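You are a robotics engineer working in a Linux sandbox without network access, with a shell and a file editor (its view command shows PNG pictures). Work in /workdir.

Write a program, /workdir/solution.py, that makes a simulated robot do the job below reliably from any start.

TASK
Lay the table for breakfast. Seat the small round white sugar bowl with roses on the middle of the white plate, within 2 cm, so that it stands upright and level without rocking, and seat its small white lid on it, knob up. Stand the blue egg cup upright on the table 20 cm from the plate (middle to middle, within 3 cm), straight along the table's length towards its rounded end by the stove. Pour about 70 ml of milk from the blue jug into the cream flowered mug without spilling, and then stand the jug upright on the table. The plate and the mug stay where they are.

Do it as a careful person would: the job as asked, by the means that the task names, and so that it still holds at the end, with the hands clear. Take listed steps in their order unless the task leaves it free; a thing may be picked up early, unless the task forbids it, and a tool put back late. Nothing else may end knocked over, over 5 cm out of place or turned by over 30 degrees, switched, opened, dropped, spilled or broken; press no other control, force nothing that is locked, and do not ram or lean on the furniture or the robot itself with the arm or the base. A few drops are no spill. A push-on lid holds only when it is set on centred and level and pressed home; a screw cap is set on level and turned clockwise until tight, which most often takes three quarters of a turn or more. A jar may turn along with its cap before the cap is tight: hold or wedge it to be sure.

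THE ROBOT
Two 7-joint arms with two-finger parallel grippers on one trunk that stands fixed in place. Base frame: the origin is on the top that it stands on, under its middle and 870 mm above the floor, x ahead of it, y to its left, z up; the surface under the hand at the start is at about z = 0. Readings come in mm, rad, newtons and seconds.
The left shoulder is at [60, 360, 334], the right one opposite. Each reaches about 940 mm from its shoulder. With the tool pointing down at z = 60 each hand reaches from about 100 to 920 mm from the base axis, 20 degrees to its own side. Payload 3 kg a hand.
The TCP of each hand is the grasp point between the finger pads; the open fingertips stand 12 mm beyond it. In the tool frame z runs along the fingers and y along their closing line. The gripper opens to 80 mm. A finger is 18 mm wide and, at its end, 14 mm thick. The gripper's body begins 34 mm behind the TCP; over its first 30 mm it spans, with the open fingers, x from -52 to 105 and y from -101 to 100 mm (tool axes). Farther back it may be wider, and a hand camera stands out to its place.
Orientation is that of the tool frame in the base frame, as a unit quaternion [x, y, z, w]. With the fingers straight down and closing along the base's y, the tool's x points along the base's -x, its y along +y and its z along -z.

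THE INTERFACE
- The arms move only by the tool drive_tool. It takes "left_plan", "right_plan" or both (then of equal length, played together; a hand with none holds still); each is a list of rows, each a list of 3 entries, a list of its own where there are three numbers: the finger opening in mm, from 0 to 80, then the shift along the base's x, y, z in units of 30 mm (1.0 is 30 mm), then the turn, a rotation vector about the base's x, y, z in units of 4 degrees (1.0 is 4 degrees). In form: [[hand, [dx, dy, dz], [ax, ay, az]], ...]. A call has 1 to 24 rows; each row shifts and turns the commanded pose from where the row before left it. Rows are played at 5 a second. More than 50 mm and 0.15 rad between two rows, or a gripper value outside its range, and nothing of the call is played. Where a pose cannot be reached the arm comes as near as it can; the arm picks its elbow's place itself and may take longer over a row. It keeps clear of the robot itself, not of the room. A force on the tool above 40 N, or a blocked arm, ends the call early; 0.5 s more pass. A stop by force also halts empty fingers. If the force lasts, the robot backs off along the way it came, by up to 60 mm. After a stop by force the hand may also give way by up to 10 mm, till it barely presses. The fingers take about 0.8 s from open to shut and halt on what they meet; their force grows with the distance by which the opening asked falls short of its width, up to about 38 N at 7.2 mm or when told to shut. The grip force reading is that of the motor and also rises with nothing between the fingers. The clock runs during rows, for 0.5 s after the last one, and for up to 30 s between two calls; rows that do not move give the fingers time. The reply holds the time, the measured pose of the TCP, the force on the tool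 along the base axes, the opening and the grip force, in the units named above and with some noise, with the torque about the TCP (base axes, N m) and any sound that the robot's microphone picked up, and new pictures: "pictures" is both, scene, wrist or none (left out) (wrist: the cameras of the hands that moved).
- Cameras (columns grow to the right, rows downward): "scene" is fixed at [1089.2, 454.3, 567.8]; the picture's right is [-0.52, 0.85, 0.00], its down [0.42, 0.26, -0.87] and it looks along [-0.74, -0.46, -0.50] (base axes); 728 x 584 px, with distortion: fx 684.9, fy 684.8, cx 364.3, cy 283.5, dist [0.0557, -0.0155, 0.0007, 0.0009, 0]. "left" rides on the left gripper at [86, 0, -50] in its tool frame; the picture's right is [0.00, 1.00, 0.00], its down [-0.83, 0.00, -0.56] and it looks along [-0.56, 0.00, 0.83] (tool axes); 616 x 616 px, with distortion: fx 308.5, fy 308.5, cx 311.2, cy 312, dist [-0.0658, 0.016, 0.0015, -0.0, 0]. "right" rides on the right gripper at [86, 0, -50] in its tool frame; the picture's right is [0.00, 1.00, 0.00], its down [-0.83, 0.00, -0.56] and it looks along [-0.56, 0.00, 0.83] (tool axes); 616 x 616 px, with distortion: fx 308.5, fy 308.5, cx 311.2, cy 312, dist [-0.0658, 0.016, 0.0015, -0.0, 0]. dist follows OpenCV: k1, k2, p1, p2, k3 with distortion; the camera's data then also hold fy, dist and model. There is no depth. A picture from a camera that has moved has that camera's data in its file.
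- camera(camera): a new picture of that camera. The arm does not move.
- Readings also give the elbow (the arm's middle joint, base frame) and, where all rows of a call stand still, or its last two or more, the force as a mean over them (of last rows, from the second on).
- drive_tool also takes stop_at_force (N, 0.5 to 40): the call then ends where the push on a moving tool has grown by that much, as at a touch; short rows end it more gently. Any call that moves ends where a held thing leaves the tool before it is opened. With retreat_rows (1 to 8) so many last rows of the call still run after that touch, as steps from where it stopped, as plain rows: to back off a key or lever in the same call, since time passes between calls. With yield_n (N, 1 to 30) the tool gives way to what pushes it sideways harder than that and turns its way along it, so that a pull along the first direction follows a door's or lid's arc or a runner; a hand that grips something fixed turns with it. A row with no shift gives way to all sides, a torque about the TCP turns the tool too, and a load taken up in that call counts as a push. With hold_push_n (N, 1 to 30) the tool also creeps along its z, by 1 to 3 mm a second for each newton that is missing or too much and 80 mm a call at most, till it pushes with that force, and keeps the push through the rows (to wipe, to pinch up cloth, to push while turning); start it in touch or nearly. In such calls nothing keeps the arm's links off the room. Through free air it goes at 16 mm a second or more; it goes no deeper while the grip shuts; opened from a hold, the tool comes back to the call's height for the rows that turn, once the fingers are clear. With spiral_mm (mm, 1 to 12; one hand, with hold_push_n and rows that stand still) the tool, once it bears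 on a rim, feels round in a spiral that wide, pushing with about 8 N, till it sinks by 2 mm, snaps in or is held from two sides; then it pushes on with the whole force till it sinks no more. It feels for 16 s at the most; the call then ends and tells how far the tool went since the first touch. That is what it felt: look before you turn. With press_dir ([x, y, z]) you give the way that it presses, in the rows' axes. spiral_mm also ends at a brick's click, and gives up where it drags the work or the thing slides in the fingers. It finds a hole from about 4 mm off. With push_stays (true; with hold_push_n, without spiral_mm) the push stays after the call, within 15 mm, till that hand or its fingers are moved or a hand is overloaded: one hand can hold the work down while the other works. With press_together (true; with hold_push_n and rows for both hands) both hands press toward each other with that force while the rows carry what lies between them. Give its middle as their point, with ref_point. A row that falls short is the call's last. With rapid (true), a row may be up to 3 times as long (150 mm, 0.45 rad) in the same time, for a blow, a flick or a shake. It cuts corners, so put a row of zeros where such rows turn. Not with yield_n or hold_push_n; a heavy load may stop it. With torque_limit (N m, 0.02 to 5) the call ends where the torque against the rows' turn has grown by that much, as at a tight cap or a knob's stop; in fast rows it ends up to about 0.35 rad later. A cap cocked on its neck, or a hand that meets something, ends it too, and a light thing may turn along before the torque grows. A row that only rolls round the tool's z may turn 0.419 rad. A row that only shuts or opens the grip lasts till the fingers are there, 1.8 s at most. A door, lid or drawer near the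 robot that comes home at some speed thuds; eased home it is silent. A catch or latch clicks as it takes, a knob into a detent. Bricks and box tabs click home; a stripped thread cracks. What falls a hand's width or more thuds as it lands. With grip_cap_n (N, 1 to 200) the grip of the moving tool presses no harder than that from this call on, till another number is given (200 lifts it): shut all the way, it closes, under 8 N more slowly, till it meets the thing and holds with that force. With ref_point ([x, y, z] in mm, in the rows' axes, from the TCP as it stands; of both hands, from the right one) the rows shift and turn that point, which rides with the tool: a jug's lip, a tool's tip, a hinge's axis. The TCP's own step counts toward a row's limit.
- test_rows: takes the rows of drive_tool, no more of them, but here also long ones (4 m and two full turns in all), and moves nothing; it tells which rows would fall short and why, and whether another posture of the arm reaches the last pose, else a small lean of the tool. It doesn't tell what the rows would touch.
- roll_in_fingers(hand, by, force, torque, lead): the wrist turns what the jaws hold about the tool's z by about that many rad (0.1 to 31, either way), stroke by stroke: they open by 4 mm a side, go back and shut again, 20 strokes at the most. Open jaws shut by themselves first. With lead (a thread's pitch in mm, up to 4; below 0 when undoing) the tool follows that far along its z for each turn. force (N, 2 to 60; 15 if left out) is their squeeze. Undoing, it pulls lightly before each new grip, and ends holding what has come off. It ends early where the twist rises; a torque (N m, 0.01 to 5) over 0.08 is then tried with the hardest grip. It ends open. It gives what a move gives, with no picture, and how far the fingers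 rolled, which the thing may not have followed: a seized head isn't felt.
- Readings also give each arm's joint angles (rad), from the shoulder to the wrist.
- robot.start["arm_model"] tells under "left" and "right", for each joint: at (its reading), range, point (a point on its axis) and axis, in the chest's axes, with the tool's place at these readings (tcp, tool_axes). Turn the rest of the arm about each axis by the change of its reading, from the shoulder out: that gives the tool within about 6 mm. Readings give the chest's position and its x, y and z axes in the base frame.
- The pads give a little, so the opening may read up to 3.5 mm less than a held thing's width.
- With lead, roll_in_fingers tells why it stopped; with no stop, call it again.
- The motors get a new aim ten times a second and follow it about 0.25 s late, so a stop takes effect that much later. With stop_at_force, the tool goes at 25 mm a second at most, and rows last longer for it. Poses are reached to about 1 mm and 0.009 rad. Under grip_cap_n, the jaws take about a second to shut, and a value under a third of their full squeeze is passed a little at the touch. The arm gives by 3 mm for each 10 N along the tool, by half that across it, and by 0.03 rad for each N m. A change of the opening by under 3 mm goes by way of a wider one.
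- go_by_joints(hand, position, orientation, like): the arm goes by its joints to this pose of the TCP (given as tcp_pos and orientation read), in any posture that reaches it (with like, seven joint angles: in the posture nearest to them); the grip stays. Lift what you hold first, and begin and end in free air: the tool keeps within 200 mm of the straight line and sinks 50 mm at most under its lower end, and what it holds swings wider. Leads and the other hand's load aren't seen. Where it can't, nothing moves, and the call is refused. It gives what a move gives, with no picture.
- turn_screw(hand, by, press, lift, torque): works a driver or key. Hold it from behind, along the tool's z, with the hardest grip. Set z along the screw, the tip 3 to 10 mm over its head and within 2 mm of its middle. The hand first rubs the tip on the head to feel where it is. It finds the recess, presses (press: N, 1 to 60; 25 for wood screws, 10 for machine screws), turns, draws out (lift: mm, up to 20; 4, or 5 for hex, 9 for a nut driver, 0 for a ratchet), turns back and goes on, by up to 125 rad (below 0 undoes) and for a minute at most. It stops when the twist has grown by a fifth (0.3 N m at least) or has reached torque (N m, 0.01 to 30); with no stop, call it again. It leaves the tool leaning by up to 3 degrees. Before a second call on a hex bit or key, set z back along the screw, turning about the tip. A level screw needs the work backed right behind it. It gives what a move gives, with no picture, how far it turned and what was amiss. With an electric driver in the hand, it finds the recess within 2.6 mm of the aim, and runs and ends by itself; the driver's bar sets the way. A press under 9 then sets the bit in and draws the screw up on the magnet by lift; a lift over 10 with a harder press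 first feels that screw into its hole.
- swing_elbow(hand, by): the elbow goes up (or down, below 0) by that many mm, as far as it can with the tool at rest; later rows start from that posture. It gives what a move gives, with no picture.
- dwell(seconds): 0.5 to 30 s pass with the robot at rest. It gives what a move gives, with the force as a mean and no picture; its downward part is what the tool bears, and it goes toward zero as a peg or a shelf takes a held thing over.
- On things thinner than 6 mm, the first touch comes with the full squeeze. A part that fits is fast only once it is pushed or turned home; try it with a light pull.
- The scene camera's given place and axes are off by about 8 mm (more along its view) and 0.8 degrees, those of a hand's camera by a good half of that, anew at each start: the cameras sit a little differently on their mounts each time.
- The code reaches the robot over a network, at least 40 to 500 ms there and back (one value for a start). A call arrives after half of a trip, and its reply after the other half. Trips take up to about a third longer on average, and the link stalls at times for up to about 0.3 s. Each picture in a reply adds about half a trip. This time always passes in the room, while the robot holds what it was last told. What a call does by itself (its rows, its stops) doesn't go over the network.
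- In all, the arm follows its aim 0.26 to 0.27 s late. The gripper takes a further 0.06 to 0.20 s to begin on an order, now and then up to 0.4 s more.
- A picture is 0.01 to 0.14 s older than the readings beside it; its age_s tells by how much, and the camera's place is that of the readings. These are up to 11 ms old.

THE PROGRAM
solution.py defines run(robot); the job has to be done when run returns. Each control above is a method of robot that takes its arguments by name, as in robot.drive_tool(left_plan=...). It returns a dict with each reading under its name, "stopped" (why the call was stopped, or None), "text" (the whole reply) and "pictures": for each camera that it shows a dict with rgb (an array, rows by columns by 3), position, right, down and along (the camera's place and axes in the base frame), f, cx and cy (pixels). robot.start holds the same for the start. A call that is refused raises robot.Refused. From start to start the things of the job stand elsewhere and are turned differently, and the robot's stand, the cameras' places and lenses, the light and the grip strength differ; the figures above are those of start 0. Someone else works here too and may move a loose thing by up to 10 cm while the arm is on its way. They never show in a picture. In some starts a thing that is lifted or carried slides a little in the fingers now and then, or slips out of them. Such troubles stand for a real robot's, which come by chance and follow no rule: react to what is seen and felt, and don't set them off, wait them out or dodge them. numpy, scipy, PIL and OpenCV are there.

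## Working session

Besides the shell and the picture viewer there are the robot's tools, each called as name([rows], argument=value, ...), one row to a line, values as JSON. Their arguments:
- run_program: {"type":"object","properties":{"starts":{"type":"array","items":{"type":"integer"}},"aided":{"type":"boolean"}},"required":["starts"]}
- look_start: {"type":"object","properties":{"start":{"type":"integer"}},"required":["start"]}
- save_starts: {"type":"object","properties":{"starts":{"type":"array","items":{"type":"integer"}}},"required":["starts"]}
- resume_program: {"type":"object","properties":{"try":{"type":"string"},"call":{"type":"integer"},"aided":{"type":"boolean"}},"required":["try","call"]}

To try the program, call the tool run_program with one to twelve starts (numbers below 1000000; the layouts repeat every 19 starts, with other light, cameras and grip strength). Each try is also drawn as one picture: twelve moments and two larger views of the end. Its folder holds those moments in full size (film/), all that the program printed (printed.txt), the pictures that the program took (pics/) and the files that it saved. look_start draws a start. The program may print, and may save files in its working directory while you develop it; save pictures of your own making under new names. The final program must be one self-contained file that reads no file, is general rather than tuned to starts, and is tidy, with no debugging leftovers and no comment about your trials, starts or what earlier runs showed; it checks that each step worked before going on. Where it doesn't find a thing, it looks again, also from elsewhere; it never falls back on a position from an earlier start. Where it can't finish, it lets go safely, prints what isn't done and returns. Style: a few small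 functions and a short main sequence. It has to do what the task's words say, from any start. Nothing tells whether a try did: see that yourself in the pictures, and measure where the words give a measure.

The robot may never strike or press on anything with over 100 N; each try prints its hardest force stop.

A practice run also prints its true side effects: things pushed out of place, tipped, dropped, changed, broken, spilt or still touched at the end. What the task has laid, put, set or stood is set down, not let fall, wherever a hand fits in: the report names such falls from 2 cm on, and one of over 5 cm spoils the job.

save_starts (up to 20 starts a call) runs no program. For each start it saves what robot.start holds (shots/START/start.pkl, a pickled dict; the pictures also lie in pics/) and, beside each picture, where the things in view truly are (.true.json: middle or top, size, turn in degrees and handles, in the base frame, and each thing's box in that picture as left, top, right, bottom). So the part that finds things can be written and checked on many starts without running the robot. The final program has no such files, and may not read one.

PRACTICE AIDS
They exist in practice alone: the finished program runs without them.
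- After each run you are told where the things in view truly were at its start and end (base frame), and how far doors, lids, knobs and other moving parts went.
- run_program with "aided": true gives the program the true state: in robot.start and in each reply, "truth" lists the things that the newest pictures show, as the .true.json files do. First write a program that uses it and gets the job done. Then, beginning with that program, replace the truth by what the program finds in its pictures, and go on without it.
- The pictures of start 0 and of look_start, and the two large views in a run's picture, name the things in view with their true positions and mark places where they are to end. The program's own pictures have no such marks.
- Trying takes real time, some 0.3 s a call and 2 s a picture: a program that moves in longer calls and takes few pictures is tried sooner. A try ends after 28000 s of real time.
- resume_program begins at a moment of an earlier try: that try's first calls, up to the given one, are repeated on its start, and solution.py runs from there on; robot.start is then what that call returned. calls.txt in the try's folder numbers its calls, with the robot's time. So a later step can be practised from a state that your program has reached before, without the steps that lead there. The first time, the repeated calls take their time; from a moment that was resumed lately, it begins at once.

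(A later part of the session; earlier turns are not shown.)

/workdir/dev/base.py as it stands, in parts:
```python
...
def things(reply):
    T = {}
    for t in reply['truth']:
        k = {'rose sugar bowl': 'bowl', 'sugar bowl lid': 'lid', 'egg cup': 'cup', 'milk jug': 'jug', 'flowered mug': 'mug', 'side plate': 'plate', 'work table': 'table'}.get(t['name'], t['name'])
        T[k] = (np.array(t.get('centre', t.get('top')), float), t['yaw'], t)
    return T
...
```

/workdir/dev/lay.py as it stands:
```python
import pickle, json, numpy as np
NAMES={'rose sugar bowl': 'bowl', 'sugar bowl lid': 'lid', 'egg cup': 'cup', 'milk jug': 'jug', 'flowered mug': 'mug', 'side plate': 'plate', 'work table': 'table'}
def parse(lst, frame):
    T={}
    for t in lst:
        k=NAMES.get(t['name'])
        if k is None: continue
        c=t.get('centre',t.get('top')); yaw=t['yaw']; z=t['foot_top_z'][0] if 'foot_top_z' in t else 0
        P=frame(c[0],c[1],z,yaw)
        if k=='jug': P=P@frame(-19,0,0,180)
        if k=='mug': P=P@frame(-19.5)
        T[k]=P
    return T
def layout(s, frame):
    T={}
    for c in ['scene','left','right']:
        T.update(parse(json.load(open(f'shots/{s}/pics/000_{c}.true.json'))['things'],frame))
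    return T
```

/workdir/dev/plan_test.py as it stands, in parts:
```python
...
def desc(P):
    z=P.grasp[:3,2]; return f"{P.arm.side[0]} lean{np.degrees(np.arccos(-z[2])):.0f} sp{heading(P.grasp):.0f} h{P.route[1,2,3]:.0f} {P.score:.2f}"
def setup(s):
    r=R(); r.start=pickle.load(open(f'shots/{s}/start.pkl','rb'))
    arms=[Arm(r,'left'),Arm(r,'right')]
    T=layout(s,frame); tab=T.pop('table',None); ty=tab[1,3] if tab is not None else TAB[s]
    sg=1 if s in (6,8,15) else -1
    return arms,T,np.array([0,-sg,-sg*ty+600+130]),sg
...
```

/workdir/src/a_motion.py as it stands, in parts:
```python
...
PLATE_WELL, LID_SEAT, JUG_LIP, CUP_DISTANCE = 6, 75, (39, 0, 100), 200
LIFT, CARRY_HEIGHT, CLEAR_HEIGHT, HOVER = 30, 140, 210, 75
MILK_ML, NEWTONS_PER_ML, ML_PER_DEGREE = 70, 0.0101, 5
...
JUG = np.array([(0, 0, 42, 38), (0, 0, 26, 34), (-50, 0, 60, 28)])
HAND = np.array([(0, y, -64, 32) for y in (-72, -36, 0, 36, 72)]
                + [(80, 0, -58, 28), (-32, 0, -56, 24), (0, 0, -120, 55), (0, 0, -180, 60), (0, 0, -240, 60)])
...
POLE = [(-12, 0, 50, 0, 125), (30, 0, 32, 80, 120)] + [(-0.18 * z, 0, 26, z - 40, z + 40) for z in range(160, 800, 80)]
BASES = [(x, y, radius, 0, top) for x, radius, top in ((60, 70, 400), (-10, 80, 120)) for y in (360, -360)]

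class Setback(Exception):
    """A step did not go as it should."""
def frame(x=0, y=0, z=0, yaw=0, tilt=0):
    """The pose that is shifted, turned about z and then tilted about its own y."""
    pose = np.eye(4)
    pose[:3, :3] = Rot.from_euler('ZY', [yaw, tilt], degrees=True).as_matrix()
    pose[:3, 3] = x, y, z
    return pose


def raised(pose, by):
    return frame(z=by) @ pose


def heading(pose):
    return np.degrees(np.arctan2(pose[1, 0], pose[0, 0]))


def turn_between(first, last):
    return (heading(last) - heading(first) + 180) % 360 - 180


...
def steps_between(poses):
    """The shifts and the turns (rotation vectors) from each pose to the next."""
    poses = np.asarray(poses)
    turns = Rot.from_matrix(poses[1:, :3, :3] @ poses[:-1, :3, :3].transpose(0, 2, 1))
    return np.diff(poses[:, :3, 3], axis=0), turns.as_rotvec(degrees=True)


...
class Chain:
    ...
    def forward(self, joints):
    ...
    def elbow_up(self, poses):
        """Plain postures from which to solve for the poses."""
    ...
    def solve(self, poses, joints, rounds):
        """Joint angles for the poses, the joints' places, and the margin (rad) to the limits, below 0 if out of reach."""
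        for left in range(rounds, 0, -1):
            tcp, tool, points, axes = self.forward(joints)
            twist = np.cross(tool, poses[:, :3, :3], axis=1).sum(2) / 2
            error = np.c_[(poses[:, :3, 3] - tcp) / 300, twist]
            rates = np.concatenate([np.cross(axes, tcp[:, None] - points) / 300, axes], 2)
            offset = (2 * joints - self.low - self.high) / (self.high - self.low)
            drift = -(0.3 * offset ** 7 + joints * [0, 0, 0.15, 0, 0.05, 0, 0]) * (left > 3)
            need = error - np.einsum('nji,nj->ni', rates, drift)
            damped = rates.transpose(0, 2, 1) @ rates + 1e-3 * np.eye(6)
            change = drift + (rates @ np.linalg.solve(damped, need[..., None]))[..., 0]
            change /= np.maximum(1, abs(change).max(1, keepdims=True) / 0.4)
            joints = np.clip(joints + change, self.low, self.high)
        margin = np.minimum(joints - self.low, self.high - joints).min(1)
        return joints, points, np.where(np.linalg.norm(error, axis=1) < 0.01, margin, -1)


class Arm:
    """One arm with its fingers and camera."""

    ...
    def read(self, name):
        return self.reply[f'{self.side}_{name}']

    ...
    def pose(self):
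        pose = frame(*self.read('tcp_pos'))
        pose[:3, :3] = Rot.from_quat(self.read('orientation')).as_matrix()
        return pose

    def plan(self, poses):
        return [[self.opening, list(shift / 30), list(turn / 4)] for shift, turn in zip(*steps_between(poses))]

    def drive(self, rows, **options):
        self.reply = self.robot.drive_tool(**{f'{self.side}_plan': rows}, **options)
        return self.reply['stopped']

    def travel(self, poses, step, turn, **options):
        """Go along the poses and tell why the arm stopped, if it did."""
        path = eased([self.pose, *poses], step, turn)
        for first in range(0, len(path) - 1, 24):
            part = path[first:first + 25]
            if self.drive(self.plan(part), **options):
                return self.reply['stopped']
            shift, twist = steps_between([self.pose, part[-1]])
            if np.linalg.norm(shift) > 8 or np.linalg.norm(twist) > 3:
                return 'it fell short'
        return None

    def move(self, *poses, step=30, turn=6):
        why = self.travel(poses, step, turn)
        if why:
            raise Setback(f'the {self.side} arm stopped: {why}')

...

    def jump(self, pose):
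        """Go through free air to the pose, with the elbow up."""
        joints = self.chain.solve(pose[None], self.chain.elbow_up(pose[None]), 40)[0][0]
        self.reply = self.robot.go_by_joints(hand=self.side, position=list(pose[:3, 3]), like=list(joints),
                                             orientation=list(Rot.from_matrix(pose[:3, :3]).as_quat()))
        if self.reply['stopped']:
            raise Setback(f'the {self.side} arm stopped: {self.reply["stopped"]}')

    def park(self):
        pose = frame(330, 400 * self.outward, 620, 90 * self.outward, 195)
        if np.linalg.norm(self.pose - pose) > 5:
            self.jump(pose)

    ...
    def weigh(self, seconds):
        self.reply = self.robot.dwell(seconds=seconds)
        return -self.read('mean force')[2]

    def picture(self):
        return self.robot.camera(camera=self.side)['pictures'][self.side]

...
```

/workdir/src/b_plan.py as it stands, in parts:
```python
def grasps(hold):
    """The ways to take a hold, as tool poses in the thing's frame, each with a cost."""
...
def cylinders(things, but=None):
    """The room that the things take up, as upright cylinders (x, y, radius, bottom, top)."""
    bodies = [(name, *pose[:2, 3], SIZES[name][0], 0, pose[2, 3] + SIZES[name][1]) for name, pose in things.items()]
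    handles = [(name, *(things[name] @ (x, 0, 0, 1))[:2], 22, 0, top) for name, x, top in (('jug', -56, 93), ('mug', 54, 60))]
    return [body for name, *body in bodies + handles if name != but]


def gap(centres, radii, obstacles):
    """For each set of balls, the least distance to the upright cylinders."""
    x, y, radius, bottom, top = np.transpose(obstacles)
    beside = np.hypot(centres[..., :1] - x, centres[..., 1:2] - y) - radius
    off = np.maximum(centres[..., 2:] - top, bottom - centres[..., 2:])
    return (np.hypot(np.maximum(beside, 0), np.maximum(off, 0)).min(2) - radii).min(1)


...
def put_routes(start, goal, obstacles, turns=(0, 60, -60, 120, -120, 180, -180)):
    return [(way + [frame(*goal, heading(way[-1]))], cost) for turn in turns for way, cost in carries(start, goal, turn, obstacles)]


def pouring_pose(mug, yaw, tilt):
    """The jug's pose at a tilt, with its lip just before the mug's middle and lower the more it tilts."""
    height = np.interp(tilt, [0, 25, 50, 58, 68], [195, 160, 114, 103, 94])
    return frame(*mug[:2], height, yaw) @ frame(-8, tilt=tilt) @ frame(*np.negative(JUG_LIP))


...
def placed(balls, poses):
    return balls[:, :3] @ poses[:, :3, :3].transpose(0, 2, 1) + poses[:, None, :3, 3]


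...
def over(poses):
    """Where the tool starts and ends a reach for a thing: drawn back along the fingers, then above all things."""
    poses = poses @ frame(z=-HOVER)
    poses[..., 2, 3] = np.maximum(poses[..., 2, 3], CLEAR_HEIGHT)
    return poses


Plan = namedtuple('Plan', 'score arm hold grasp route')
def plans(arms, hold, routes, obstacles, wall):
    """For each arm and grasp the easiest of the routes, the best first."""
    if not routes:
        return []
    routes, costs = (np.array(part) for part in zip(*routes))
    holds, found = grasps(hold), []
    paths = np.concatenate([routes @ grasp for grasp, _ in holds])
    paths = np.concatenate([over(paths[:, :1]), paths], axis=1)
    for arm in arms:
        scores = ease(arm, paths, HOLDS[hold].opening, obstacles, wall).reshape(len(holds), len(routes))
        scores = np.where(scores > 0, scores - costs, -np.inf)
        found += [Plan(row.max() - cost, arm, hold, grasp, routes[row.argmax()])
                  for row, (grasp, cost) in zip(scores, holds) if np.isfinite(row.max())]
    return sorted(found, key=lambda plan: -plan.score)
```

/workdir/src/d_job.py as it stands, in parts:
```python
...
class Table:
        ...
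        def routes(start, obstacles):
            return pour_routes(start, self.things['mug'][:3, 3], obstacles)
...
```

```bash
cd /workdir; cat runs/026_start36/printed.txt
```

```text
left flip 0 [1.004, -0.072, 0.106, 2.29, -0.429, 0.808, 1.391] [84.0, 305.5, 654.8]
  dir -20  row1,2,3,4  row1,2,3,4  row1,2,3,4  row1,2,3,4  row1,2,3,4  row1,2,3,4  row1,2,3,4 
  dir -10  row1,2,3,4  row1,2,3,4  row1,2,3,4  row1,2,3,4  row1,2,3,4  row1,2,3,4  row1,2,3,4 
     33 left hand would fall short: row 1, 2, 3, 4, 5 (row 1: the arm would meet the other arm; short by 102.0 mm and 0.087 rad; no clear posture reaches the last pose from here; it does with the tool turned by [-0.227, 0.0, -0.14] rad about the base axes)
     56 left hand would fall short: row 1, 2, 3, 4, 5 (row 1: joint 7 at its end (1 is at the shoulder); short by 147.0 mm and 0.314 rad; no clear posture reaches the last pose from here; it does with the tool turned by [-0.209, 0.367, -0.314] rad about the base axes)
  dir 0  row1,2,3,4  row1,2,3,4  row1,2,3,4  row1,2,3,4  row1,2,3,4  row1,2,3,4  row1,2,3,4 
  dir 10  row1,2,3,4  row1,2,3,4  row1,2,3,4  row1,2,3,4  row1,2,3,4  row1,2,3,4  row1,2,3,4 
  dir 20  row1,2,3,4  row1,2,3,4  row1,2,3,4  row1,2,3,4  row1,2,3,4  row1,2,3,4  row1,2,3,4 
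  dir 30  row1,2,3,4  row1,2,3,4  row1,2,3,4  row1,2,3,4  row1,2,3,4  row1,2,3,4  row1,2,3,4 
  dir 45  row1,2,3,4  row1,2,3,4  row1,2,3,4  row1,2,3,4  row1,2,3,4  row1,2,3,4  row1,2,3,4 
left flip 180 [1.04, -0.07, 0.07, 2.288, -0.426, 0.812, -1.752] [84.0, 305.5, 654.8]
  dir -20  row1,2,3,4  row2,3,4,5  row2,3,4,5  row1,2,3,4  row1,2,3,4  row1,2,3,4  row1,2,3,4 
  dir -10  row1,2,3,4  row1,2,3,4  row1,2,3,4  row1,2,3,4  row1,2,3,4  row1,2,3,4  row1,2,3,4 
     33 left hand would fall short: row 1, 2, 3, 4, 5 (row 1: the arm would meet the other arm; short by 105.0 mm and 0.087 rad; another posture of the arm reaches the last pose)
     56 left hand would fall short: row 1, 2, 3, 4, 5 (row 1: the arm would meet the other arm; short by 116.0 mm and 0.262 rad; no clear posture reaches the last pose from here; it does with the tool turned by [0.0, 0.262, 0.0] rad about the base axes)
  dir 0  row1,2,3,4  row1,2,3,4  row1,2,3,4  row1,2,3,4  row1,2,3,4  row1,2,3,4  row1,2,3,4 
  dir 10  row1,2,3,4  row1,2,3,4  row1,2,3,4  row1,2,3,4  row1,2,3,4  row1,2,3,4  row1,2,3,4 
  dir 20  row1,2,3,4  row1,2,3,4  row1,2,3,4  row1,2,3,4  row1,2,3,4  row1,2,3,4  row1,2,3,4 
  dir 30  row1,2,3,4  row1,2,3,4  row1,2,3,4  row1,2,3,4  row1,2,3,4  row1,2,3,4  row1,2,3,4 
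  dir 45  row1,2,3,4  row1,2,3,4  row1,2,3,4  row1,2,3,4  row1,2,3,4  row1,2,3,4  row1,2,3,4 
right flip 0 [0.756, -0.623, 0.093, 2.822, -0.314, 0.726, 1.051] [-32.3, -436.3, 638.9]
  dir -20  row1,2,3,4  row1,5(row  row2(row2:  row2,3,5(r  row2,3,4,5  row2,3,4,5  row2,3,4,5 
  dir -10  row1,2,3,4  row1,2,3,4  row1,2,3,4  row1,2,3,4  row1,2,3,4  row1,2,3,4  row1,2,3,4 
     33 right hand would fall short: row 1, 2, 3, 4, 5 (row 1: joint 4 at its end (1 is at the shoulder); short by 130.0 mm and 0.105 rad; another posture of the arm reaches the last pose)
     56 right hand would fall short: row 1, 2, 3, 4, 5 (row 1: joint 4 at its end (1 is at the shoulder); short by 180.0 mm and 0.384 rad; another posture of the arm reaches the last pose)
  dir 0  row1,2,3,4  row1,2,3,4  row1,2,3,4  row1,2,3,4  row1,2,3,4  row1,2,3,4  row1,2,3,4 
  dir 10  row1,2,3,4  row1,2,3,4  row1,2,3,4  row1,2,3,4  row1,2,3,4  row1,2,3,4  row1,2,3,4 
  dir 20  row1,2,3,4  row1,2,3,4  row1,2,3,4  row1,2,3,4  row1,2,3,4  row1,2,3,4  row1,2,3,4 
  dir 30  row1,2,3,4  row1,2,3,4  row1,2,3,4  row1,2,3,4  row1,2,3,4  row1,2,3,4  row1,2,3,4 
  dir 45  row1,2,3,4  row1,2,3,4  row1,2,3,4  row1,2,3,4  row1,2,3,4  row1,2,3,4  row1,2,3,4 
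right flip 180 [0.798, -0.623, 0.049, 2.82, -0.353, 0.733, -2.063] [-27.0, -441.0, 637.9]
  dir -20  row1,2,3,4  row1,2,3,4  ok  row2,5(row  row2,3,4,5  row2,3,4,5  row1,2,3,4 
  dir -10  row1,2,3,4  row1,2,3,4  row1,2,3,4  row1,2,3,4  row1,2,3,4  row1,2,3,4  row1,2,3,4 
     33 right hand would fall short: row 1, 2, 3, 4, 5 (row 1: the arm would meet the robot's body; short by 130.0 mm and 0.105 rad; another posture of the arm reaches the last pose)
     56 right hand would fall short: row 1, 2, 3, 4, 5 (row 1: joint 4 at its end (1 is at the shoulder); short by 179.0 mm and 0.384 rad; no clear posture reaches the last pose from here; it does with the tool turned by [0.14, 0.0, 0.209] rad about the base axes)
  dir 0  row1,2,3,4  row1,2,3,4  row1,2,3,4  row1,2,3,4  row1,2,3,4  row1,2,3,4  row1,2,3,4 
  dir 10  row1,2,3,4  row1,2,3,4  row1,2,3,4  row1,2,3,4  row1,2,3,4  row1,2,3,4  row1,2,3,4 
  dir 20  row1,2,3,4  row1,2,3,4  row1,2,3,4  row1,2,3,4  row1,2,3,4  row1,2,3,4  row1,2,3,4 
  dir 30  row1,2,3,4  row1,2,3,4  row1,2,3,4  row1,2,3,4  row1,2,3,4  row1,2,3,4  row1,2,3,4 
  dir 45  row1,2,3,4  row1,2,3,4  row1,2,3,4  row1,2,3,4  row1,2,3,4  row1,2,3,4  row1,2,3,4 
```

```bash
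cd /workdir; cat src/a_motion.py src/b_plan.py > solution.py; cat >> solution.py <<'E'
def run(robot):
    arms=[Arm(robot,'left'),Arm(robot,'right')]
    for a in arms: a.park()
    for a in arms:
        for flip in (0,180):
            try: a.jump(frame(330,-100,300,flip,180+(20 if flip==0 else -20)))
            except robot.Refused as e: print('refused',a.side,flip,e); continue
            print(a.side,'flip',flip,a.read('joint angles'),a.read('elbow'))
            for d in (-30,-15,0,15,30,45,60):
                row=''
                for lean in (15,25,33,40,48,56,65):
                    G=frame(25,-152,62.5,d+flip,180+(lean if flip==0 else -lean))@frame(z=-3.5)
                    way=[frame(120,0,60)@G@frame(z=-75),G@frame(z=-75),raised(G,50),G]
                    r=robot.test_rows(**{f'{a.side}_plan':a.plan([a.pose,*way])})
                    bad=[k for k in r if 'fall short' in k]; t=r['text']
                    code='ok' if not bad else ''.join(c for c in t.split('(')[0] if c.isdigit())+':'+('B' if "robot's body" in t else 'O' if 'other arm' in t else 'S' if 'itself' in t else 'J'+t.split('joint ')[1][0] if 'joint ' in t else '?')+('+' if 'another posture' in t else '')
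                    row+=code.ljust(11)
                print('  dir',str(d).rjust(4),row)
        a.park()
E
```

```text
(no output)
```

run_program(starts=[36], aided=true)

```text
start 36: the program ran to its end; ended at 114 s after 204 calls; force stops 0; side effects: none; picture: runs/027_start36/film.png
truly, at the start (base frame, mm): rose sugar bowl middle [25.0, -152.0, 39.0], turned -45.0 degrees; side plate top [164.0, 34.0, 6.0], turned -180.0 degrees; sugar bowl lid middle [336.0, -136.0, 21.0], turned -163.0 degrees; egg cup middle [436.0, 90.0, 31.0], turned -141.0 degrees; milk jug middle [254.0, 499.0, 50.0], turned 72.0 degrees; flowered mug middle [471.0, 387.0, 32.0], turned -55.0 degrees; side plate middle [164.0, 34.0, 10.0], turned -180.0 degrees
truly, at the end (base frame, mm): rose sugar bowl middle [25.0, -152.0, 39.0], turned -45.0 degrees; side plate top [164.0, 34.0, 6.0], turned -180.0 degrees; sugar bowl lid middle [336.0, -136.0, 21.0], turned -163.0 degrees; egg cup middle [436.0, 90.0, 31.0], turned -141.0 degrees; milk jug middle [254.0, 499.0, 50.0], turned 72.0 degrees; flowered mug middle [471.0, 387.0, 32.0], turned -55.0 degrees
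ok         
  dir   15 ok         ok         ok         ok         ok         ok         ok         
  dir   30 3:B+       ok         ok         ok         ok         ok         ok         
  dir   45 234:B      4:B        ok         ok         ok         4:B        4:B        
  dir   60 234:B      234:B+     ok         2:B+       234:B      234:B      234:B      
left flip 180 [0.887, 0.106, 0.063, 1.998, 0.291, 1.262, -2.311] [128.0, 265.1, 640.3]
  dir  -30 1234:O     234:O      234:O      234:B      234:O      234:B      234:B      
  dir  -15 234:O+     ok         234:B      234:B      234:O      234:B      234:B      
  dir    0 ok         ok         ok         ok         ok         ok         ok         
  dir   15 ok         ok         ok         ok         ok         ok         ok         
  dir   30 ok         ok         ok         ok         ok         ok         ok         
  dir   45 ok         ok         ok         ok         ok         ok         4:B        
  dir   60 ok         ok         2:B+       2:B+       234:B+     234:B      234:B      
right flip 0 [0.668, -0.323, -0.003, 2.47, 0.218, 1.281, 0.571] [41.7, -375.3, 659.9]
  dir  -30 1234:J2    234:J2     234:J2     234:J2     234:J4     234:J4     234:B      
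  dir  -15 234:J2+    234:J2     234:J2     234:J4     234:B      234:B      234:B      
  dir    0 234:J2+    234:J2+    234:J4+    34:J4+     3:J4+      ok         ok         
  dir   15 234:J2+    34:J2+     3:J4+      ok         ok         ok         ok         
  dir   30 234:J2+    ok         ok         ok         ok         ok         ok         
  dir   45 34:J4+     ok         ok         ok         ok         ok         4:B        
  dir   60 ok         ok         ok         2:B+       234:B+     234:B      234:B      
right flip 180 [0.721, -0.325, -0.051, 2.471, 0.204, 1.278, -2.557] [44.0, -378.0, 658.9]
  dir  -30 1234:J2    234:J2     234:J2     234:J2     234:J4     234:J4     234:B      
  dir  -15 234:J2+    234:J2     234:J2     234:J4     234:B      234:B      234:B      
  dir    0 234:J2+    234:J2+    234:J4+    34:J4+     ok         ok         ok         
  dir   15 234:J2+    34:J2+     3:J4+      ok         ok         ok         ok         
  dir   30 234:J2+    ok         ok         ok         ok         ok         ok         
  dir   45 34:J2+     ok         ok         ok         ok         4:B        4:B        
  dir   60 ok         ok         ok         2:B+       234:B      234:B      234:B
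```

```bash
cd /workdir; cat runs/027_start36/printed.txt
```

```text
left flip 0 [0.913, 0.105, 0.035, 2.004, 0.293, 1.257, 0.824] [128.9, 268.6, 638.2]
  dir  -30 1234:O     234:O      234:O      234:B      234:O      234:B      234:B      
  dir  -15 23:O+      34:O       234:B      234:B      234:O      234:B      234:B      
  dir    0 ok         ok         ok         ok         ok         ok         ok         
  dir   15 ok         ok         ok         ok         ok         ok         ok         
  dir   30 3:B+       ok         ok         ok         ok         ok         ok         
  dir   45 234:B      4:B        ok         ok         ok         4:B        4:B        
  dir   60 234:B      234:B+     ok         2:B+       234:B      234:B      234:B      
left flip 180 [0.887, 0.106, 0.063, 1.998, 0.291, 1.262, -2.311] [128.0, 265.1, 640.3]
  dir  -30 1234:O     234:O      234:O      234:B      234:O      234:B      234:B      
  dir  -15 234:O+     ok         234:B      234:B      234:O      234:B      234:B      
  dir    0 ok         ok         ok         ok         ok         ok         ok         
  dir   15 ok         ok         ok         ok         ok         ok         ok         
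  dir   30 ok         ok         ok         ok         ok         ok         ok         
  dir   45 ok         ok         ok         ok         ok         ok         4:B        
  dir   60 ok         ok         2:B+       2:B+       234:B+     234:B      234:B      
right flip 0 [0.668, -0.323, -0.003, 2.47, 0.218, 1.281, 0.571] [41.7, -375.3, 659.9]
  dir  -30 1234:J2    234:J2     234:J2     234:J2     234:J4     234:J4     234:B      
  dir  -15 234:J2+    234:J2     234:J2     234:J4     234:B      234:B      234:B      
  dir    0 234:J2+    234:J2+    234:J4+    34:J4+     3:J4+      ok         ok         
  dir   15 234:J2+    34:J2+     3:J4+      ok         ok         ok         ok         
  dir   30 234:J2+    ok         ok         ok         ok         ok         ok         
  dir   45 34:J4+     ok         ok         ok         ok         ok         4:B        
  dir   60 ok         ok         ok         2:B+       234:B+     234:B      234:B      
right flip 180 [0.721, -0.325, -0.051, 2.471, 0.204, 1.278, -2.557] [44.0, -378.0, 658.9]
  dir  -30 1234:J2    234:J2     234:J2     234:J2     234:J4     234:J4     234:B      
  dir  -15 234:J2+    234:J2     234:J2     234:J4     234:B      234:B      234:B      
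  dir    0 234:J2+    234:J2+    234:J4+    34:J4+     ok         ok         ok         
  dir   15 234:J2+    34:J2+     3:J4+      ok         ok         ok         ok         
  dir   30 234:J2+    ok         ok         ok         ok         ok         ok         
  dir   45 34:J2+     ok         ok         ok         ok         4:B        4:B        
  dir   60 ok         ok         ok         2:B+       234:B      234:B      234:B      
```

```bash
cd /workdir; cat > dev/p17.py <<'E'
import sys; sys.argv=['x','[]']; exec(open('dev/plan_test.py').read())
arms,T,wall,sg=setup(17); ob=cylinders(T,'bowl'); p=T['plate'][:3,3]
P=plans(arms,'bowl',put_routes(T['bowl'],[p[0],p[1],6],ob),ob,wall)
for q in P:
    G=q.route[0]@q.grasp; z=-G[:3,2]
    print(desc(q),'dir',round(np.degrees(np.arctan2(z[1],z[0]))),'toolhead',round(heading(G)),'turn',round(turn_between(q.route[0],q.route[-1])),'mid',np.round(q.route[4,:2,3]))
E
python dev/p17.py
```

```text
l lean0 sp180 h50 0.25 dir 135 toolhead 135 turn -60 mid [ 94. -59.]
l lean0 sp25 h50 0.17 dir -20 toolhead -20 turn 0 mid [ 94. -59.]
l lean0 sp-0 h50 0.15 dir -45 toolhead -45 turn 0 mid [ 94. -59.]
l lean0 sp-155 h50 0.11 dir 160 toolhead 160 turn 0 mid [ 94. -59.]
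l lean0 sp-50 h50 0.10 dir -95 toolhead -95 turn 60 mid [ 94. -59.]
l lean15 sp-25 h50 0.06 dir 110 toolhead -70 turn 60 mid [ 94. -59.]
l lean15 sp-0 h50 0.05 dir 135 toolhead -45 turn 0 mid [ 94. -59.]
l lean0 sp130 h50 0.02 dir 85 toolhead 85 turn 0 mid [ 94. -59.]
l lean0 sp155 h50 0.01 dir 110 toolhead 110 turn 0 mid [ 94. -59.]
l lean15 sp180 h50 -0.01 dir 135 toolhead 135 turn 0 mid [224. -59.]
l lean0 sp50 h50 -0.05 dir 5 toolhead 5 turn 0 mid [ 94. -59.]
l lean0 sp-130 h50 -0.13 dir -175 toolhead -175 turn 0 mid [ 94. -59.]
l lean0 sp-25 h50 -0.15 dir -70 toolhead -70 turn 0 mid [ 94. -59.]
l lean15 sp25 h50 -0.18 dir 160 toolhead -20 turn 0 mid [ 94. -59.]
l lean15 sp-155 h50 -0.19 dir -20 toolhead 160 turn 0 mid [ 94. -59.]
l lean15 sp25 h50 -0.19 dir -20 toolhead -20 turn 0 mid [ 94. -59.]
l lean15 sp-50 h50 -0.20 dir 85 toolhead -95 turn 0 mid [ 94. -59.]
l lean15 sp-155 h50 -0.32 dir 160 toolhead 160 turn -120 mid [ 94. -59.]
r lean25 sp-50 h50 -0.33 dir 85 toolhead -95 turn 0 mid [ 94. -59.]
l lean15 sp130 h50 -0.37 dir 85 toolhead 85 turn 0 mid [ 94. -59.]
l lean15 sp50 h50 -0.37 dir -175 toolhead 5 turn 0 mid [ 94. -59.]
r lean33 sp25 h50 -0.49 dir 160 toolhead -20 turn 60 mid [ 94. -59.]
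r lean25 sp130 h50 -0.51 dir 85 toolhead 85 turn -60 mid [ 94. -59.]
l lean25 sp-50 h50 -0.52 dir 85 toolhead -95 turn 0 mid [ 94. -59.]
r lean33 sp-50 h50 -0.54 dir 85 toolhead -95 turn 0 mid [ 94. -59.]
r lean33 sp-155 h50 -0.61 dir 160 toolhead 160 turn -60 mid [224. -59.]
l lean33 sp-130 h50 -0.68 dir 5 toolhead -175 turn 0 mid [ 94. -59.]
l lean33 sp50 h50 -0.68 dir 5 toolhead 5 turn 0 mid [ 94. -59.]
r lean33 sp130 h50 -0.72 dir 85 toolhead 85 turn -60 mid [ 94. -59.]
```

```bash
cd /workdir; cat > dev/p17b.py <<'E'
import sys; sys.argv=['x','[]']; exec(open('dev/plan_test.py').read())
arms,T,wall,sg=setup(17); ob=cylinders(T,'bowl'); p=T['plate'][:3,3]
arm=arms[0]
fingers = [(0, side * (40 + out), z, 12) for side in (1, -1) for out, z in ((5, 0), (16, -22))]
balls = np.r_[HAND, fingers]
x, y, z = arm.chain.shoulder
body = POLE + [(x, -y, 70, 0, 750), (x + 33, -y * 0.82, 60, z - 60, z + 60), (x - 70, -y, 80, 0, 120), (x - 70, y, 80, 0, 120)]
for G,c in grasps('bowl'):
    P=T['bowl']@G; zz=-P[:3,2]; d=np.degrees(np.arctan2(zz[1],zz[0]))
    if abs(d-5)>1: continue
    for r,_ in put_routes(T['bowl'],[p[0],p[1],6],ob,[0])[2:3]:
        path=np.array(r)@G; path=np.r_[over(path[:1]),path]
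        j=arm.chain.elbow_up(path[:1]); out=[]
        for i in range(len(path)):
            j,pts,m=arm.chain.solve(path[i:i+1],j,20)
            hand=placed(balls,path[i:i+1]); cen=np.concatenate([hand,np.linspace(pts[:,3],pts[:,5],5,axis=1)],1); rad=np.r_[balls[:,3],[62]*5]
            gs=[(gap(cen[:,k:k+1],rad[k:k+1],[b])[0],k,bi) for k in range(len(rad)) for bi,b in enumerate(body)]
            out.append(f"{m[0]:.2f}/{gap(cen,rad,ob)[0]:.0f}/{min(gs)[0]:.0f}({min(gs)[1]},{min(gs)[2]})")
        print(round(np.degrees(np.arccos(zz[2]))),round(heading(P)),' '.join(out))
print(len(POLE),len(balls))
E
python dev/p17b.py
```

```text
15 -175 0.70/196/-13(0,11) 0.71/97/10(4,0) 0.68/127/26(17,4) 0.62/86/62(4,1) 0.59/84/96(5,1) 0.55/84/109(5,1) 0.47/84/105(5,1) 0.35/84/82(5,1) 0.20/84/58(5,1) 0.24/40/26(5,1)
25 -175 0.71/193/-14(0,11) 0.74/89/16(4,0) 0.71/126/30(8,11) 0.66/86/67(10,1) 0.64/84/110(5,1) 0.61/84/125(5,1) 0.54/84/122(5,1) 0.41/84/99(5,1) 0.27/84/74(5,1) 0.30/40/44(5,1)
33 -175 0.74/191/-10(0,11) 0.77/82/17(4,1) 0.73/126/35(8,11) 0.70/86/67(10,1) 0.69/83/114(10,1) 0.67/83/138(5,1) 0.60/83/135(5,1) 0.47/83/113(5,1) 0.32/83/86(5,1) 0.35/39/57(5,1)
0 5 0.71/203/2(4,11) 0.70/99/4(0,0) 0.68/127/16(17,4) 0.58/87/52(0,1) 0.52/84/99(0,1) 0.47/84/127(6,1) 0.38/84/125(6,1) 0.26/84/99(6,1) 0.13/84/67(6,1) 0.15/40/51(6,1)
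15 5 0.70/196/-13(4,11) 0.71/89/10(0,0) 0.68/127/28(17,4) 0.62/86/62(0,1) 0.59/84/113(12,1) 0.55/84/143(6,1) 0.47/84/142(6,1) 0.35/84/117(6,1) 0.20/84/84(6,1) 0.24/40/68(6,1)
25 5 0.71/193/-14(4,11) 0.74/76/16(0,0) 0.71/113/30(8,11) 0.66/86/67(12,1) 0.64/71/114(12,1) 0.61/76/149(12,1) 0.54/84/153(6,1) 0.41/84/128(6,1) 0.27/84/95(6,1) 0.30/40/80(6,1)
33 5 0.74/181/-10(4,11) 0.77/68/17(0,1) 0.73/101/35(8,11) 0.70/86/67(12,1) 0.69/58/114(12,1) 0.67/63/149(12,1) 0.60/82/155(12,1) 0.47/82/136(12,1) 0.32/73/96(10,1) 0.35/29/89(6,1)
10 14
```

```bash
cd /workdir; python - <<'E'
import re
def sub(path, old, new, n=1):
    s=open(path).read(); assert s.count(old)>=1, old; open(path,'w').write(s.replace(old,new) if n==0 else s.replace(old,new,n))
A='src/a_motion.py'; B='src/b_plan.py'
sub(A,"LIFT, CARRY_HEIGHT, CLEAR_HEIGHT, HOVER = 30, 140, 210, 75","LIFT, CARRY_HEIGHT, CLEAR_HEIGHT, HOVER = 30, 140, 210, 50")
sub(A,"((60, 70, 400), (-10, 80, 120))","((60, 92, 400), (-20, 92, 150))")
sub(A,'''        for first in range(0, len(path) - 1, 24):
            part = path[first:first + 25]
            if self.drive(self.plan(part), **options):
                return self.reply['stopped']
            shift, twist = steps_between([self.pose, part[-1]])
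            if np.linalg.norm(shift) > 8 or np.linalg.norm(twist) > 3:
                return 'it fell short'
        return None
''','''        for first in range(0, len(path) - 1, 24):
            part = path[first:first + 25]
            if self.drive(self.plan(part), **options):
                return self.reply['stopped']
            if not self.is_at(part[-1]):
                return 'it fell short'
        return None
''')
sub(A,'''    def plan(self, poses):''','''    def is_at(self, pose):
        shift, twist = steps_between([self.pose, pose])
        return np.linalg.norm(shift) < 8 and np.linalg.norm(twist) < 3

    def plan(self, poses):''')
sub(A,'''    def move(self, *poses, step=30, turn=6):
        why = self.travel(poses, step, turn)''','''    def move(self, *poses, step=30, turn=6, **options):
        why = self.travel(poses, step, turn, **options)''')
sub(A,'''    def jump(self, pose):
        """Go through free air to the pose, with the elbow up."""
        joints = self.chain.solve(pose[None], self.chain.elbow_up(pose[None]), 40)[0][0]
        self.reply = self.robot.go_by_joints(hand=self.side, position=list(pose[:3, 3]), like=list(joints),
''','''    def swing(self, pose):
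        """A way to the pose on which the joints turn evenly."""
        tcp, tool, _, _ = self.chain.forward(np.linspace(self.read('joint angles'), self.chain.posture(pose), 6)[1:-1])
        return [*np.block([[tool, tcp[..., None]], [np.tile([0, 0, 0, 1], (len(tcp), 1, 1))]]), pose]

    def jump(self, pose):
        """Go through free air to the pose, with the elbow up."""
        self.reply = self.robot.go_by_joints(hand=self.side, position=list(pose[:3, 3]), like=list(self.chain.posture(pose)),
''')
sub(A,'''        if np.linalg.norm(self.pose - pose) > 5:
''','''        if not self.is_at(pose):
''')
sub(A,'''        return joints, points, np.where(np.linalg.norm(error, axis=1) < 0.01, margin, -1)
''','''        return joints, points, np.where(np.linalg.norm(error, axis=1) < 0.01, margin, -1)

    def posture(self, pose):
        return self.solve(pose[None], self.elbow_up(pose[None]), 40)[0][0]
''')
sub(A,'''        self.reply = self.robot.dwell(seconds=seconds)
        return -self.read('mean force')[2]
''','''        self.reply = self.robot.dwell(seconds=seconds)
        if np.hypot(*self.read('mean force')[:2]) > 0.7:
            raise Setback(f'something pushes against the {self.side} hand')
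        return -self.read('mean force')[2]
''')
sub(B,'''    """Where the tool starts and ends a reach for a thing: drawn back along the fingers, then above all things."""
    poses = poses @ frame(z=-HOVER)
    poses[..., 2, 3] = np.maximum(poses[..., 2, 3], CLEAR_HEIGHT)
''','''    """Where the tool starts and ends a reach for a thing: above all things and clear of the robot."""
    poses = poses @ frame(z=-HOVER)
    poses[..., :3, 3] = np.maximum(poses[..., :3, 3], (190, -np.inf, CLEAR_HEIGHT))
''')
sub(B,'''    """For each arm and grasp the easiest of the routes, the best first."""''','''    """For each arm and grasp the easiest few of the routes, the best first."""''')
sub(B,'''        found += [Plan(row.max() - cost, arm, hold, grasp, routes[row.argmax()])
                  for row, (grasp, cost) in zip(scores, holds) if np.isfinite(row.max())]''','''        found += [Plan(row[index] - cost, arm, hold, grasp, routes[index])
                  for row, (grasp, cost) in zip(scores, holds) for index in np.argsort(-row)[:6] if np.isfinite(row[index])]''')
E
python dev/p17.py | head -50; python dev/plan_test.py "[6,17,14,0,4,12,16]" j
```

```text
l lean0 sp-0 h50 0.40 dir -45 toolhead -45 turn 0 mid [ 94. -59.]
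l lean0 sp-0 h50 0.36 dir -45 toolhead -45 turn 60 mid [ 94. -59.]
l lean0 sp-0 h50 0.33 dir -45 toolhead -45 turn 0 mid [224. -59.]
l lean0 sp180 h50 0.33 dir 135 toolhead 135 turn 0 mid [224. -59.]
l lean0 sp180 h50 0.32 dir 135 toolhead 135 turn -60 mid [ 94. -59.]
l lean0 sp-0 h50 0.32 dir -45 toolhead -45 turn 120 mid [ 94. -59.]
l lean0 sp-50 h50 0.29 dir -95 toolhead -95 turn 60 mid [ 94. -59.]
l lean0 sp-0 h50 0.29 dir -45 toolhead -45 turn 60 mid [224. -59.]
l lean0 sp180 h50 0.29 dir 135 toolhead 135 turn -60 mid [224. -59.]
l lean0 sp-25 h50 0.29 dir -70 toolhead -70 turn 60 mid [ 94. -59.]
l lean0 sp25 h50 0.28 dir -20 toolhead -20 turn 0 mid [ 94. -59.]
l lean15 sp-0 h50 0.28 dir 135 toolhead -45 turn 0 mid [ 94. -59.]
l lean0 sp180 h140 0.27 dir 135 toolhead 135 turn 0 mid [ 94. -59.]
l lean15 sp-0 h50 0.25 dir 135 toolhead -45 turn 60 mid [ 94. -59.]
l lean0 sp-50 h50 0.25 dir -95 toolhead -95 turn 120 mid [ 94. -59.]
l lean0 sp-0 h50 0.25 dir -45 toolhead -45 turn 120 mid [224. -59.]
l lean0 sp180 h50 0.25 dir 135 toolhead 135 turn -120 mid [224. -59.]
l lean0 sp-25 h50 0.25 dir -70 toolhead -70 turn 120 mid [ 94. -59.]
l lean0 sp25 h50 0.24 dir -20 toolhead -20 turn 60 mid [ 94. -59.]
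l lean15 sp-0 h50 0.24 dir 135 toolhead -45 turn 60 mid [224. -59.]
l lean15 sp-0 h50 0.24 dir 135 toolhead -45 turn -60 mid [224. -59.]
l lean0 sp-50 h50 0.23 dir -95 toolhead -95 turn 60 mid [224. -59.]
l lean0 sp180 h140 0.23 dir 135 toolhead 135 turn -60 mid [ 94. -59.]
l lean0 sp-25 h50 0.23 dir -70 toolhead -70 turn 60 mid [224. -59.]
l lean0 sp25 h50 0.22 dir -20 toolhead -20 turn 0 mid [224. -59.]
l lean15 sp-0 h50 0.22 dir 135 toolhead -45 turn 0 mid [224. -59.]
l lean15 sp180 h50 0.19 dir 135 toolhead 135 turn -60 mid [224. -59.]
l lean0 sp-155 h50 0.19 dir 160 toolhead 160 turn 60 mid [ 94. -59.]
l lean0 sp-50 h50 0.19 dir -95 toolhead -95 turn 120 mid [224. -59.]
l lean0 sp-25 h50 0.19 dir -70 toolhead -70 turn 120 mid [224. -59.]
l lean15 sp-0 h50 0.18 dir 135 toolhead -45 turn 120 mid [ 94. -59.]
l lean0 sp25 h50 0.18 dir -20 toolhead -20 turn 60 mid [224. -59.]
l lean0 sp-25 h50 0.17 dir -70 toolhead -70 turn 0 mid [ 94. -59.]
l lean0 sp-155 h50 0.17 dir 160 toolhead 160 turn 0 mid [224. -59.]
l lean0 sp25 h140 0.15 dir -20 toolhead -20 turn 0 mid [ 94. -59.]
l lean15 sp180 h50 0.15 dir 135 toolhead 135 turn -120 mid [224. -59.]
l lean15 sp180 h50 0.15 dir 135 toolhead 135 turn 0 mid [224. -59.]
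l lean15 sp-25 h50 0.13 dir 110 toolhead -70 turn 60 mid [ 94. -59.]
l lean0 sp-155 h50 0.13 dir 160 toolhead 160 turn 60 mid [224. -59.]
l lean0 sp25 h50 0.12 dir -20 toolhead -20 turn -60 mid [ 94. -59.]
l lean15 sp180 h50 0.11 dir 135 toolhead 135 turn -180 mid [224. -59.]
l lean0 sp-155 h50 0.11 dir 160 toolhead 160 turn 0 mid [ 94. -59.]
l lean0 sp-25 h50 0.10 dir -70 toolhead -70 turn 0 mid [224. -59.]
l lean0 sp-155 h140 0.10 dir 160 toolhead 160 turn 0 mid [ 94. -59.]
l lean0 sp-155 h50 0.09 dir 160 toolhead 160 turn -120 mid [224. -59.]
l lean15 sp180 h140 0.08 dir 135 toolhead 135 turn -120 mid [ 94. -59.]
l lean0 sp-50 h50 0.07 dir -95 toolhead -95 turn -180 mid [ 94. -59.]
l lean15 sp180 h140 0.07 dir 135 toolhead 135 turn -180 mid [ 94. -59.]
l lean15 sp-25 h50 0.07 dir 110 toolhead -70 turn 60 mid [224. -59.]
l lean15 sp-25 h50 0.07 dir 110 toolhead -70 turn -60 mid [224. -59.]
6 bowl NONE | lid NONE | cup NONE | jug r lean20 sp-51 h140 -0.36 (6) | relayed l lean20 sp51 h94 -0.26 [300. 300.] 135 ; l lean20 sp51 h94 -0.26 [300.   0.] 135 ; l lean20 sp51 h94 -0.26 [ 300. -300.] 135 14.0
17 bowl NONE | lid NONE | cup NONE | jug l lean20 sp-51 h94 -0.06 (6) | relayed l lean20 sp51 h94 0.73 [ 300. -300.] 105 ; l lean20 sp51 h94 0.73 [450. 300.] 150 ; l lean20 sp51 h94 0.73 [450.   0.] 105 17.1
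14 bowl NONE | lid NONE | cup NONE | jug r lean20 sp51 h50 -0.29 (1) | relayed l lean20 sp51 h94 0.73 [450.   0.] 30 ; l lean20 sp51 h94 0.73 [450. 300.] 60 ; l lean20 sp51 h94 0.73 [ 300. -300.] 105 16.9
0 bowl NONE | lid NONE | cup NONE | jug l lean20 sp51 h140 -0.05 (6) | relayed l lean20 sp51 h94 0.73 [450. 300.] 60 ; l lean20 sp51 h94 0.73 [450. 300.] 15 ; l lean20 sp51 h94 0.73 [450. 300.] 165 17.4
4 bowl NONE | lid NONE | cup NONE | jug l lean20 sp51 h94 -0.13 (6) | relayed l lean20 sp51 h94 0.73 [450. 300.] -150 ; l lean20 sp51 h94 0.73 [450. 300.] -165 ; l lean20 sp51 h94 0.73 [450.   0.] -165 14.8
12 bowl NONE | lid NONE | cup NONE | jug NONE | relayed l lean20 sp51 h94 0.73 [450. 300.] 15 ; l lean20 sp51 h94 0.73 [450.   0.] 105 ; l lean20 sp51 h94 0.73 [450. 300.] 60 17.9
16 bowl NONE | lid NONE | cup NONE | jug r lean20 sp-51 h94 -0.07 (12) | relayed l lean20 sp51 h94 0.73 [450.   0.] -150 ; l lean20 sp51 h94 0.73 [ 450. -300.] -45 ; l lean20 sp51 h94 0.73 [450.   0.] -45 14.7
```

```bash
cd /workdir; cat > dev/p6.py <<'E'
import sys; L=int(sys.argv[1]); sys.argv=['x','[]']; exec(open('dev/plan_test.py').read())
arms,T,wall,sg=setup(L); p=T['plate'][:3,3]; T['bowl']=frame(p[0],p[1],6); T['lid']=frame(p[0],p[1],81); T['cup']=frame(p[0],p[1]+sg*200)
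ob=cylinders(T,'jug'); mug=T['mug'][:3,3]; print(mug,wall)
fingers = [(0, side * (12 + out), z, 12) for side in (1, -1) for out, z in ((5, 0), (16, -22))]
balls = np.r_[HAND, fingers]
def terms(arm,path):
    x, y, z = arm.chain.shoulder
    body = POLE + [(x, -y, 70, 0, 750), (x + 33, -y * 0.82, 60, z - 60, z + 60), (x - 70, -y, 80, 0, 120), (x - 70, y, 80, 0, 120)]
    j,pts,m=arm.chain.solve(path,arm.chain.elbow_up(path),40)
    hand=placed(balls,path); cen=np.concatenate([hand,np.linspace(pts[:,3],pts[:,5],5,axis=1)],1); rad=np.r_[balls[:,3],[62]*5]
    lim=np.minimum(j-arm.chain.low,arm.chain.high-j).argmin(1)+1
    return m,lim,gap(cen,rad,ob),gap(cen,rad,body),gap(hand,balls[:,3],[(x,y,70,0,z)]),np.hypot(pts[:,5,0]-x,pts[:,5,1]-y)-175
for arm in arms:
  for gi,(G,c) in enumerate(grasps('jug wall')):
    print(arm.side,gi)
    for yaw in range(-180,180,15):
        tl=np.array([pouring_pose(mug,yaw,t) for t in (0,25,42,52,64,77)])
        jg=gap(placed(JUG,tl),JUG[:,3],POLE+BASES)
        m,lim,o,b,h,w=terms(arm,tl@G)
        if m[3:].min()>-.5 and jg[3:].min()>-5: print(f'  {yaw:5d} jug',np.round(jg).astype(int),'m',' '.join(f'{a:.2f}({l})' for a,l in zip(m,lim)),'ob',int(o.min()),'body',np.round(b).astype(int),'own',int(h.min()),'w',np.round(w).astype(int))
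E
python dev/p6.py 6
```

```text
[ 267.18474051 -373.02653514    0.        ] [  0.  -1. 740.]
left 0
     30 jug [18 13 16 15 15 16] m -1.00(4) -1.00(4) 0.35(4) 0.42(4) 0.44(4) 0.42(4) ob 30 body [-25  -7  18  37  56  77] own 593 w [536 544 531 526 523 524]
     45 jug [41 39 37 37 36 37] m -1.00(2) -1.00(4) 0.50(4) 0.62(4) 0.70(4) 0.74(2) ob 30 body [-27  12  25  37  56  69] own 586 w [538 544 519 507 496 489]
     60 jug [61 58 57 57 57 57] m -1.00(2) -1.00(4) 0.61(4) 0.75(4) 0.82(2) 0.83(2) ob 30 body [40 27 40 44 54 64] own 563 w [522 544 507 490 474 462]
     75 jug [74 75 76 77 77 76] m -1.00(4) 0.05(4) 0.70(4) 0.83(2) 0.85(2) 0.88(2) ob 30 body [46 37 44 42 46 63] own 520 w [537 543 497 476 460 448]
     90 jug [86 92 95 96 96 94] m -1.00(4) 0.23(4) 0.77(4) 0.84(2) 0.84(2) 0.89(2) ob 30 body [57 43 35 23 13 35] own 486 w [540 538 487 466 455 449]
    105 jug [ 97 108 113 114 113 111] m -1.00(2) 0.36(4) 0.82(4) 0.76(6) 0.42(6) 0.13(6) ob 30 body [72 49 29 13 28 40] own 462 w [536 531 479 456 426 401]
    135 jug [115 132 139 141 140 137] m -1.00(4) 0.58(4) 0.85(2) 0.61(6) 0.32(6) 0.04(6) ob 30 body [64 58 31 24  4 -1] own 460 w [536 511 466 443 424 409]
    150 jug [121 140 148 149 149 145] m -1.00(4) 0.64(7) 0.59(7) 0.61(7) 0.49(6) 0.34(6) ob 30 body [ 83  60  26   1 -32 -36] own 482 w [539 499 462 444 428 420]
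    165 jug [124 144 152 154 154 150] m 0.29(4) 0.40(7) 0.35(7) 0.35(7) 0.31(7) 0.18(2) ob 30 body [108  54  13 -18 -60 -58] own 515 w [534 488 461 448 435 421]
left 1
   -180 jug [125 145 153 155 155 151] m -1.00(4) -1.00(4) 0.37(4) 0.45(4) 0.48(4) 0.47(4) ob 30 body [ 99  39  -2 -23 -51 -62] own 592 w [530 544 530 524 520 520]
     15 jug [ 0 -7 -4 -1 -2  1] m 0.88(4) 0.92(4) 0.90(7) 0.77(7) 0.66(7) 0.60(7) ob 30 body [-60 -13  24  52  84  97] own 588 w [472 465 468 473 481 490]
     30 jug [18 13 16 15 15 16] m 0.66(4) 0.86(4) 0.90(2) 0.87(2) 0.72(7) 0.55(7) ob 30 body [-60 -16  10  29  59  99] own 561 w [501 475 464 462 463 464]
     45 jug [41 39 37 37 36 37] m 0.34(4) 0.78(4) 0.89(2) 0.86(2) 0.80(7) 0.45(7) ob 30 body [-50 -14   3  10  28  65] own 519 w [531 486 462 455 453 452]
     60 jug [61 58 57 57 57 57] m -1.00(4) 0.69(4) 0.87(2) 0.70(6) 0.50(6) 0.37(6) ob 30 body [-46  -8   3   4  28  78] own 485 w [544 498 462 447 428 407]
     75 jug [74 75 76 77 77 76] m -1.00(4) 0.59(4) 0.86(2) 0.61(6) 0.33(6) 0.07(6) ob 30 body [-5  0 11 19 49 70] own 462 w [538 510 465 443 421 407]
    105 jug [ 97 108 113 114 113 111] m -1.00(5) 0.37(4) 0.83(4) 0.74(6) 0.40(6) 0.10(6) ob 30 body [ 24   7   4 -14 -18  -2] own 461 w [442 530 478 455 424 402]
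    120 jug [107 122 127 129 128 126] m -1.00(5) 0.24(4) 0.78(4) 0.84(2) 0.81(6) 0.68(7) ob 30 body [ 48  10   4 -27 -51 -37] own 483 w [400 537 487 465 456 449]
    135 jug [115 132 139 141 140 137] m -1.00(5) 0.07(4) 0.71(4) 0.84(2) 0.86(2) 0.83(7) ob 30 body [ 46  14  10 -27 -60 -38] own 516 w [408 543 496 475 459 447]
    150 jug [121 140 148 149 149 145] m -1.00(2) -1.00(4) 0.62(4) 0.76(4) 0.83(2) 0.84(2) ob 30 body [-35  24   8 -22 -59 -60] own 558 w [422 544 506 488 472 460]
    165 jug [124 144 152 154 154 150] m -1.00(2) -1.00(4) 0.52(4) 0.64(4) 0.72(4) 0.75(2) ob 30 body [129  32   4 -18 -58 -62] own 586 w [537 544 518 505 494 486]
right 0
     45 jug [41 39 37 37 36 37] m -1.00(4) -1.00(4) -1.00(4) 0.01(4) 0.14(4) 0.03(7) ob 30 body [ 71 127 127 129 135 145] own 8 w [-83 -18  26  40  82 128]
right 1
    -60 jug [54 49 47 47 47 48] m -1.00(4) -1.00(4) -1.00(4) 0.01(4) 0.12(4) 0.26(4) ob 30 body [130 137 136 136 140 148] own 25 w [-41 -10  26  38  77 120]
    -45 jug [29 26 28 26 26 27] m -1.00(2) -1.00(4) -1.00(4) 0.02(4) 0.15(4) 0.30(4) ob 30 body [110 122 123 126 133 144] own -8 w [-134  -28   26   43   87  134]
    -30 jug [8 2 6 7 6 8] m -1.00(2) -1.00(4) -1.00(4) 0.03(4) 0.17(4) 0.32(4) ob 30 body [100 115 117 121 130 144] own -32 w [-138  -55   25   45   92  142]
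```

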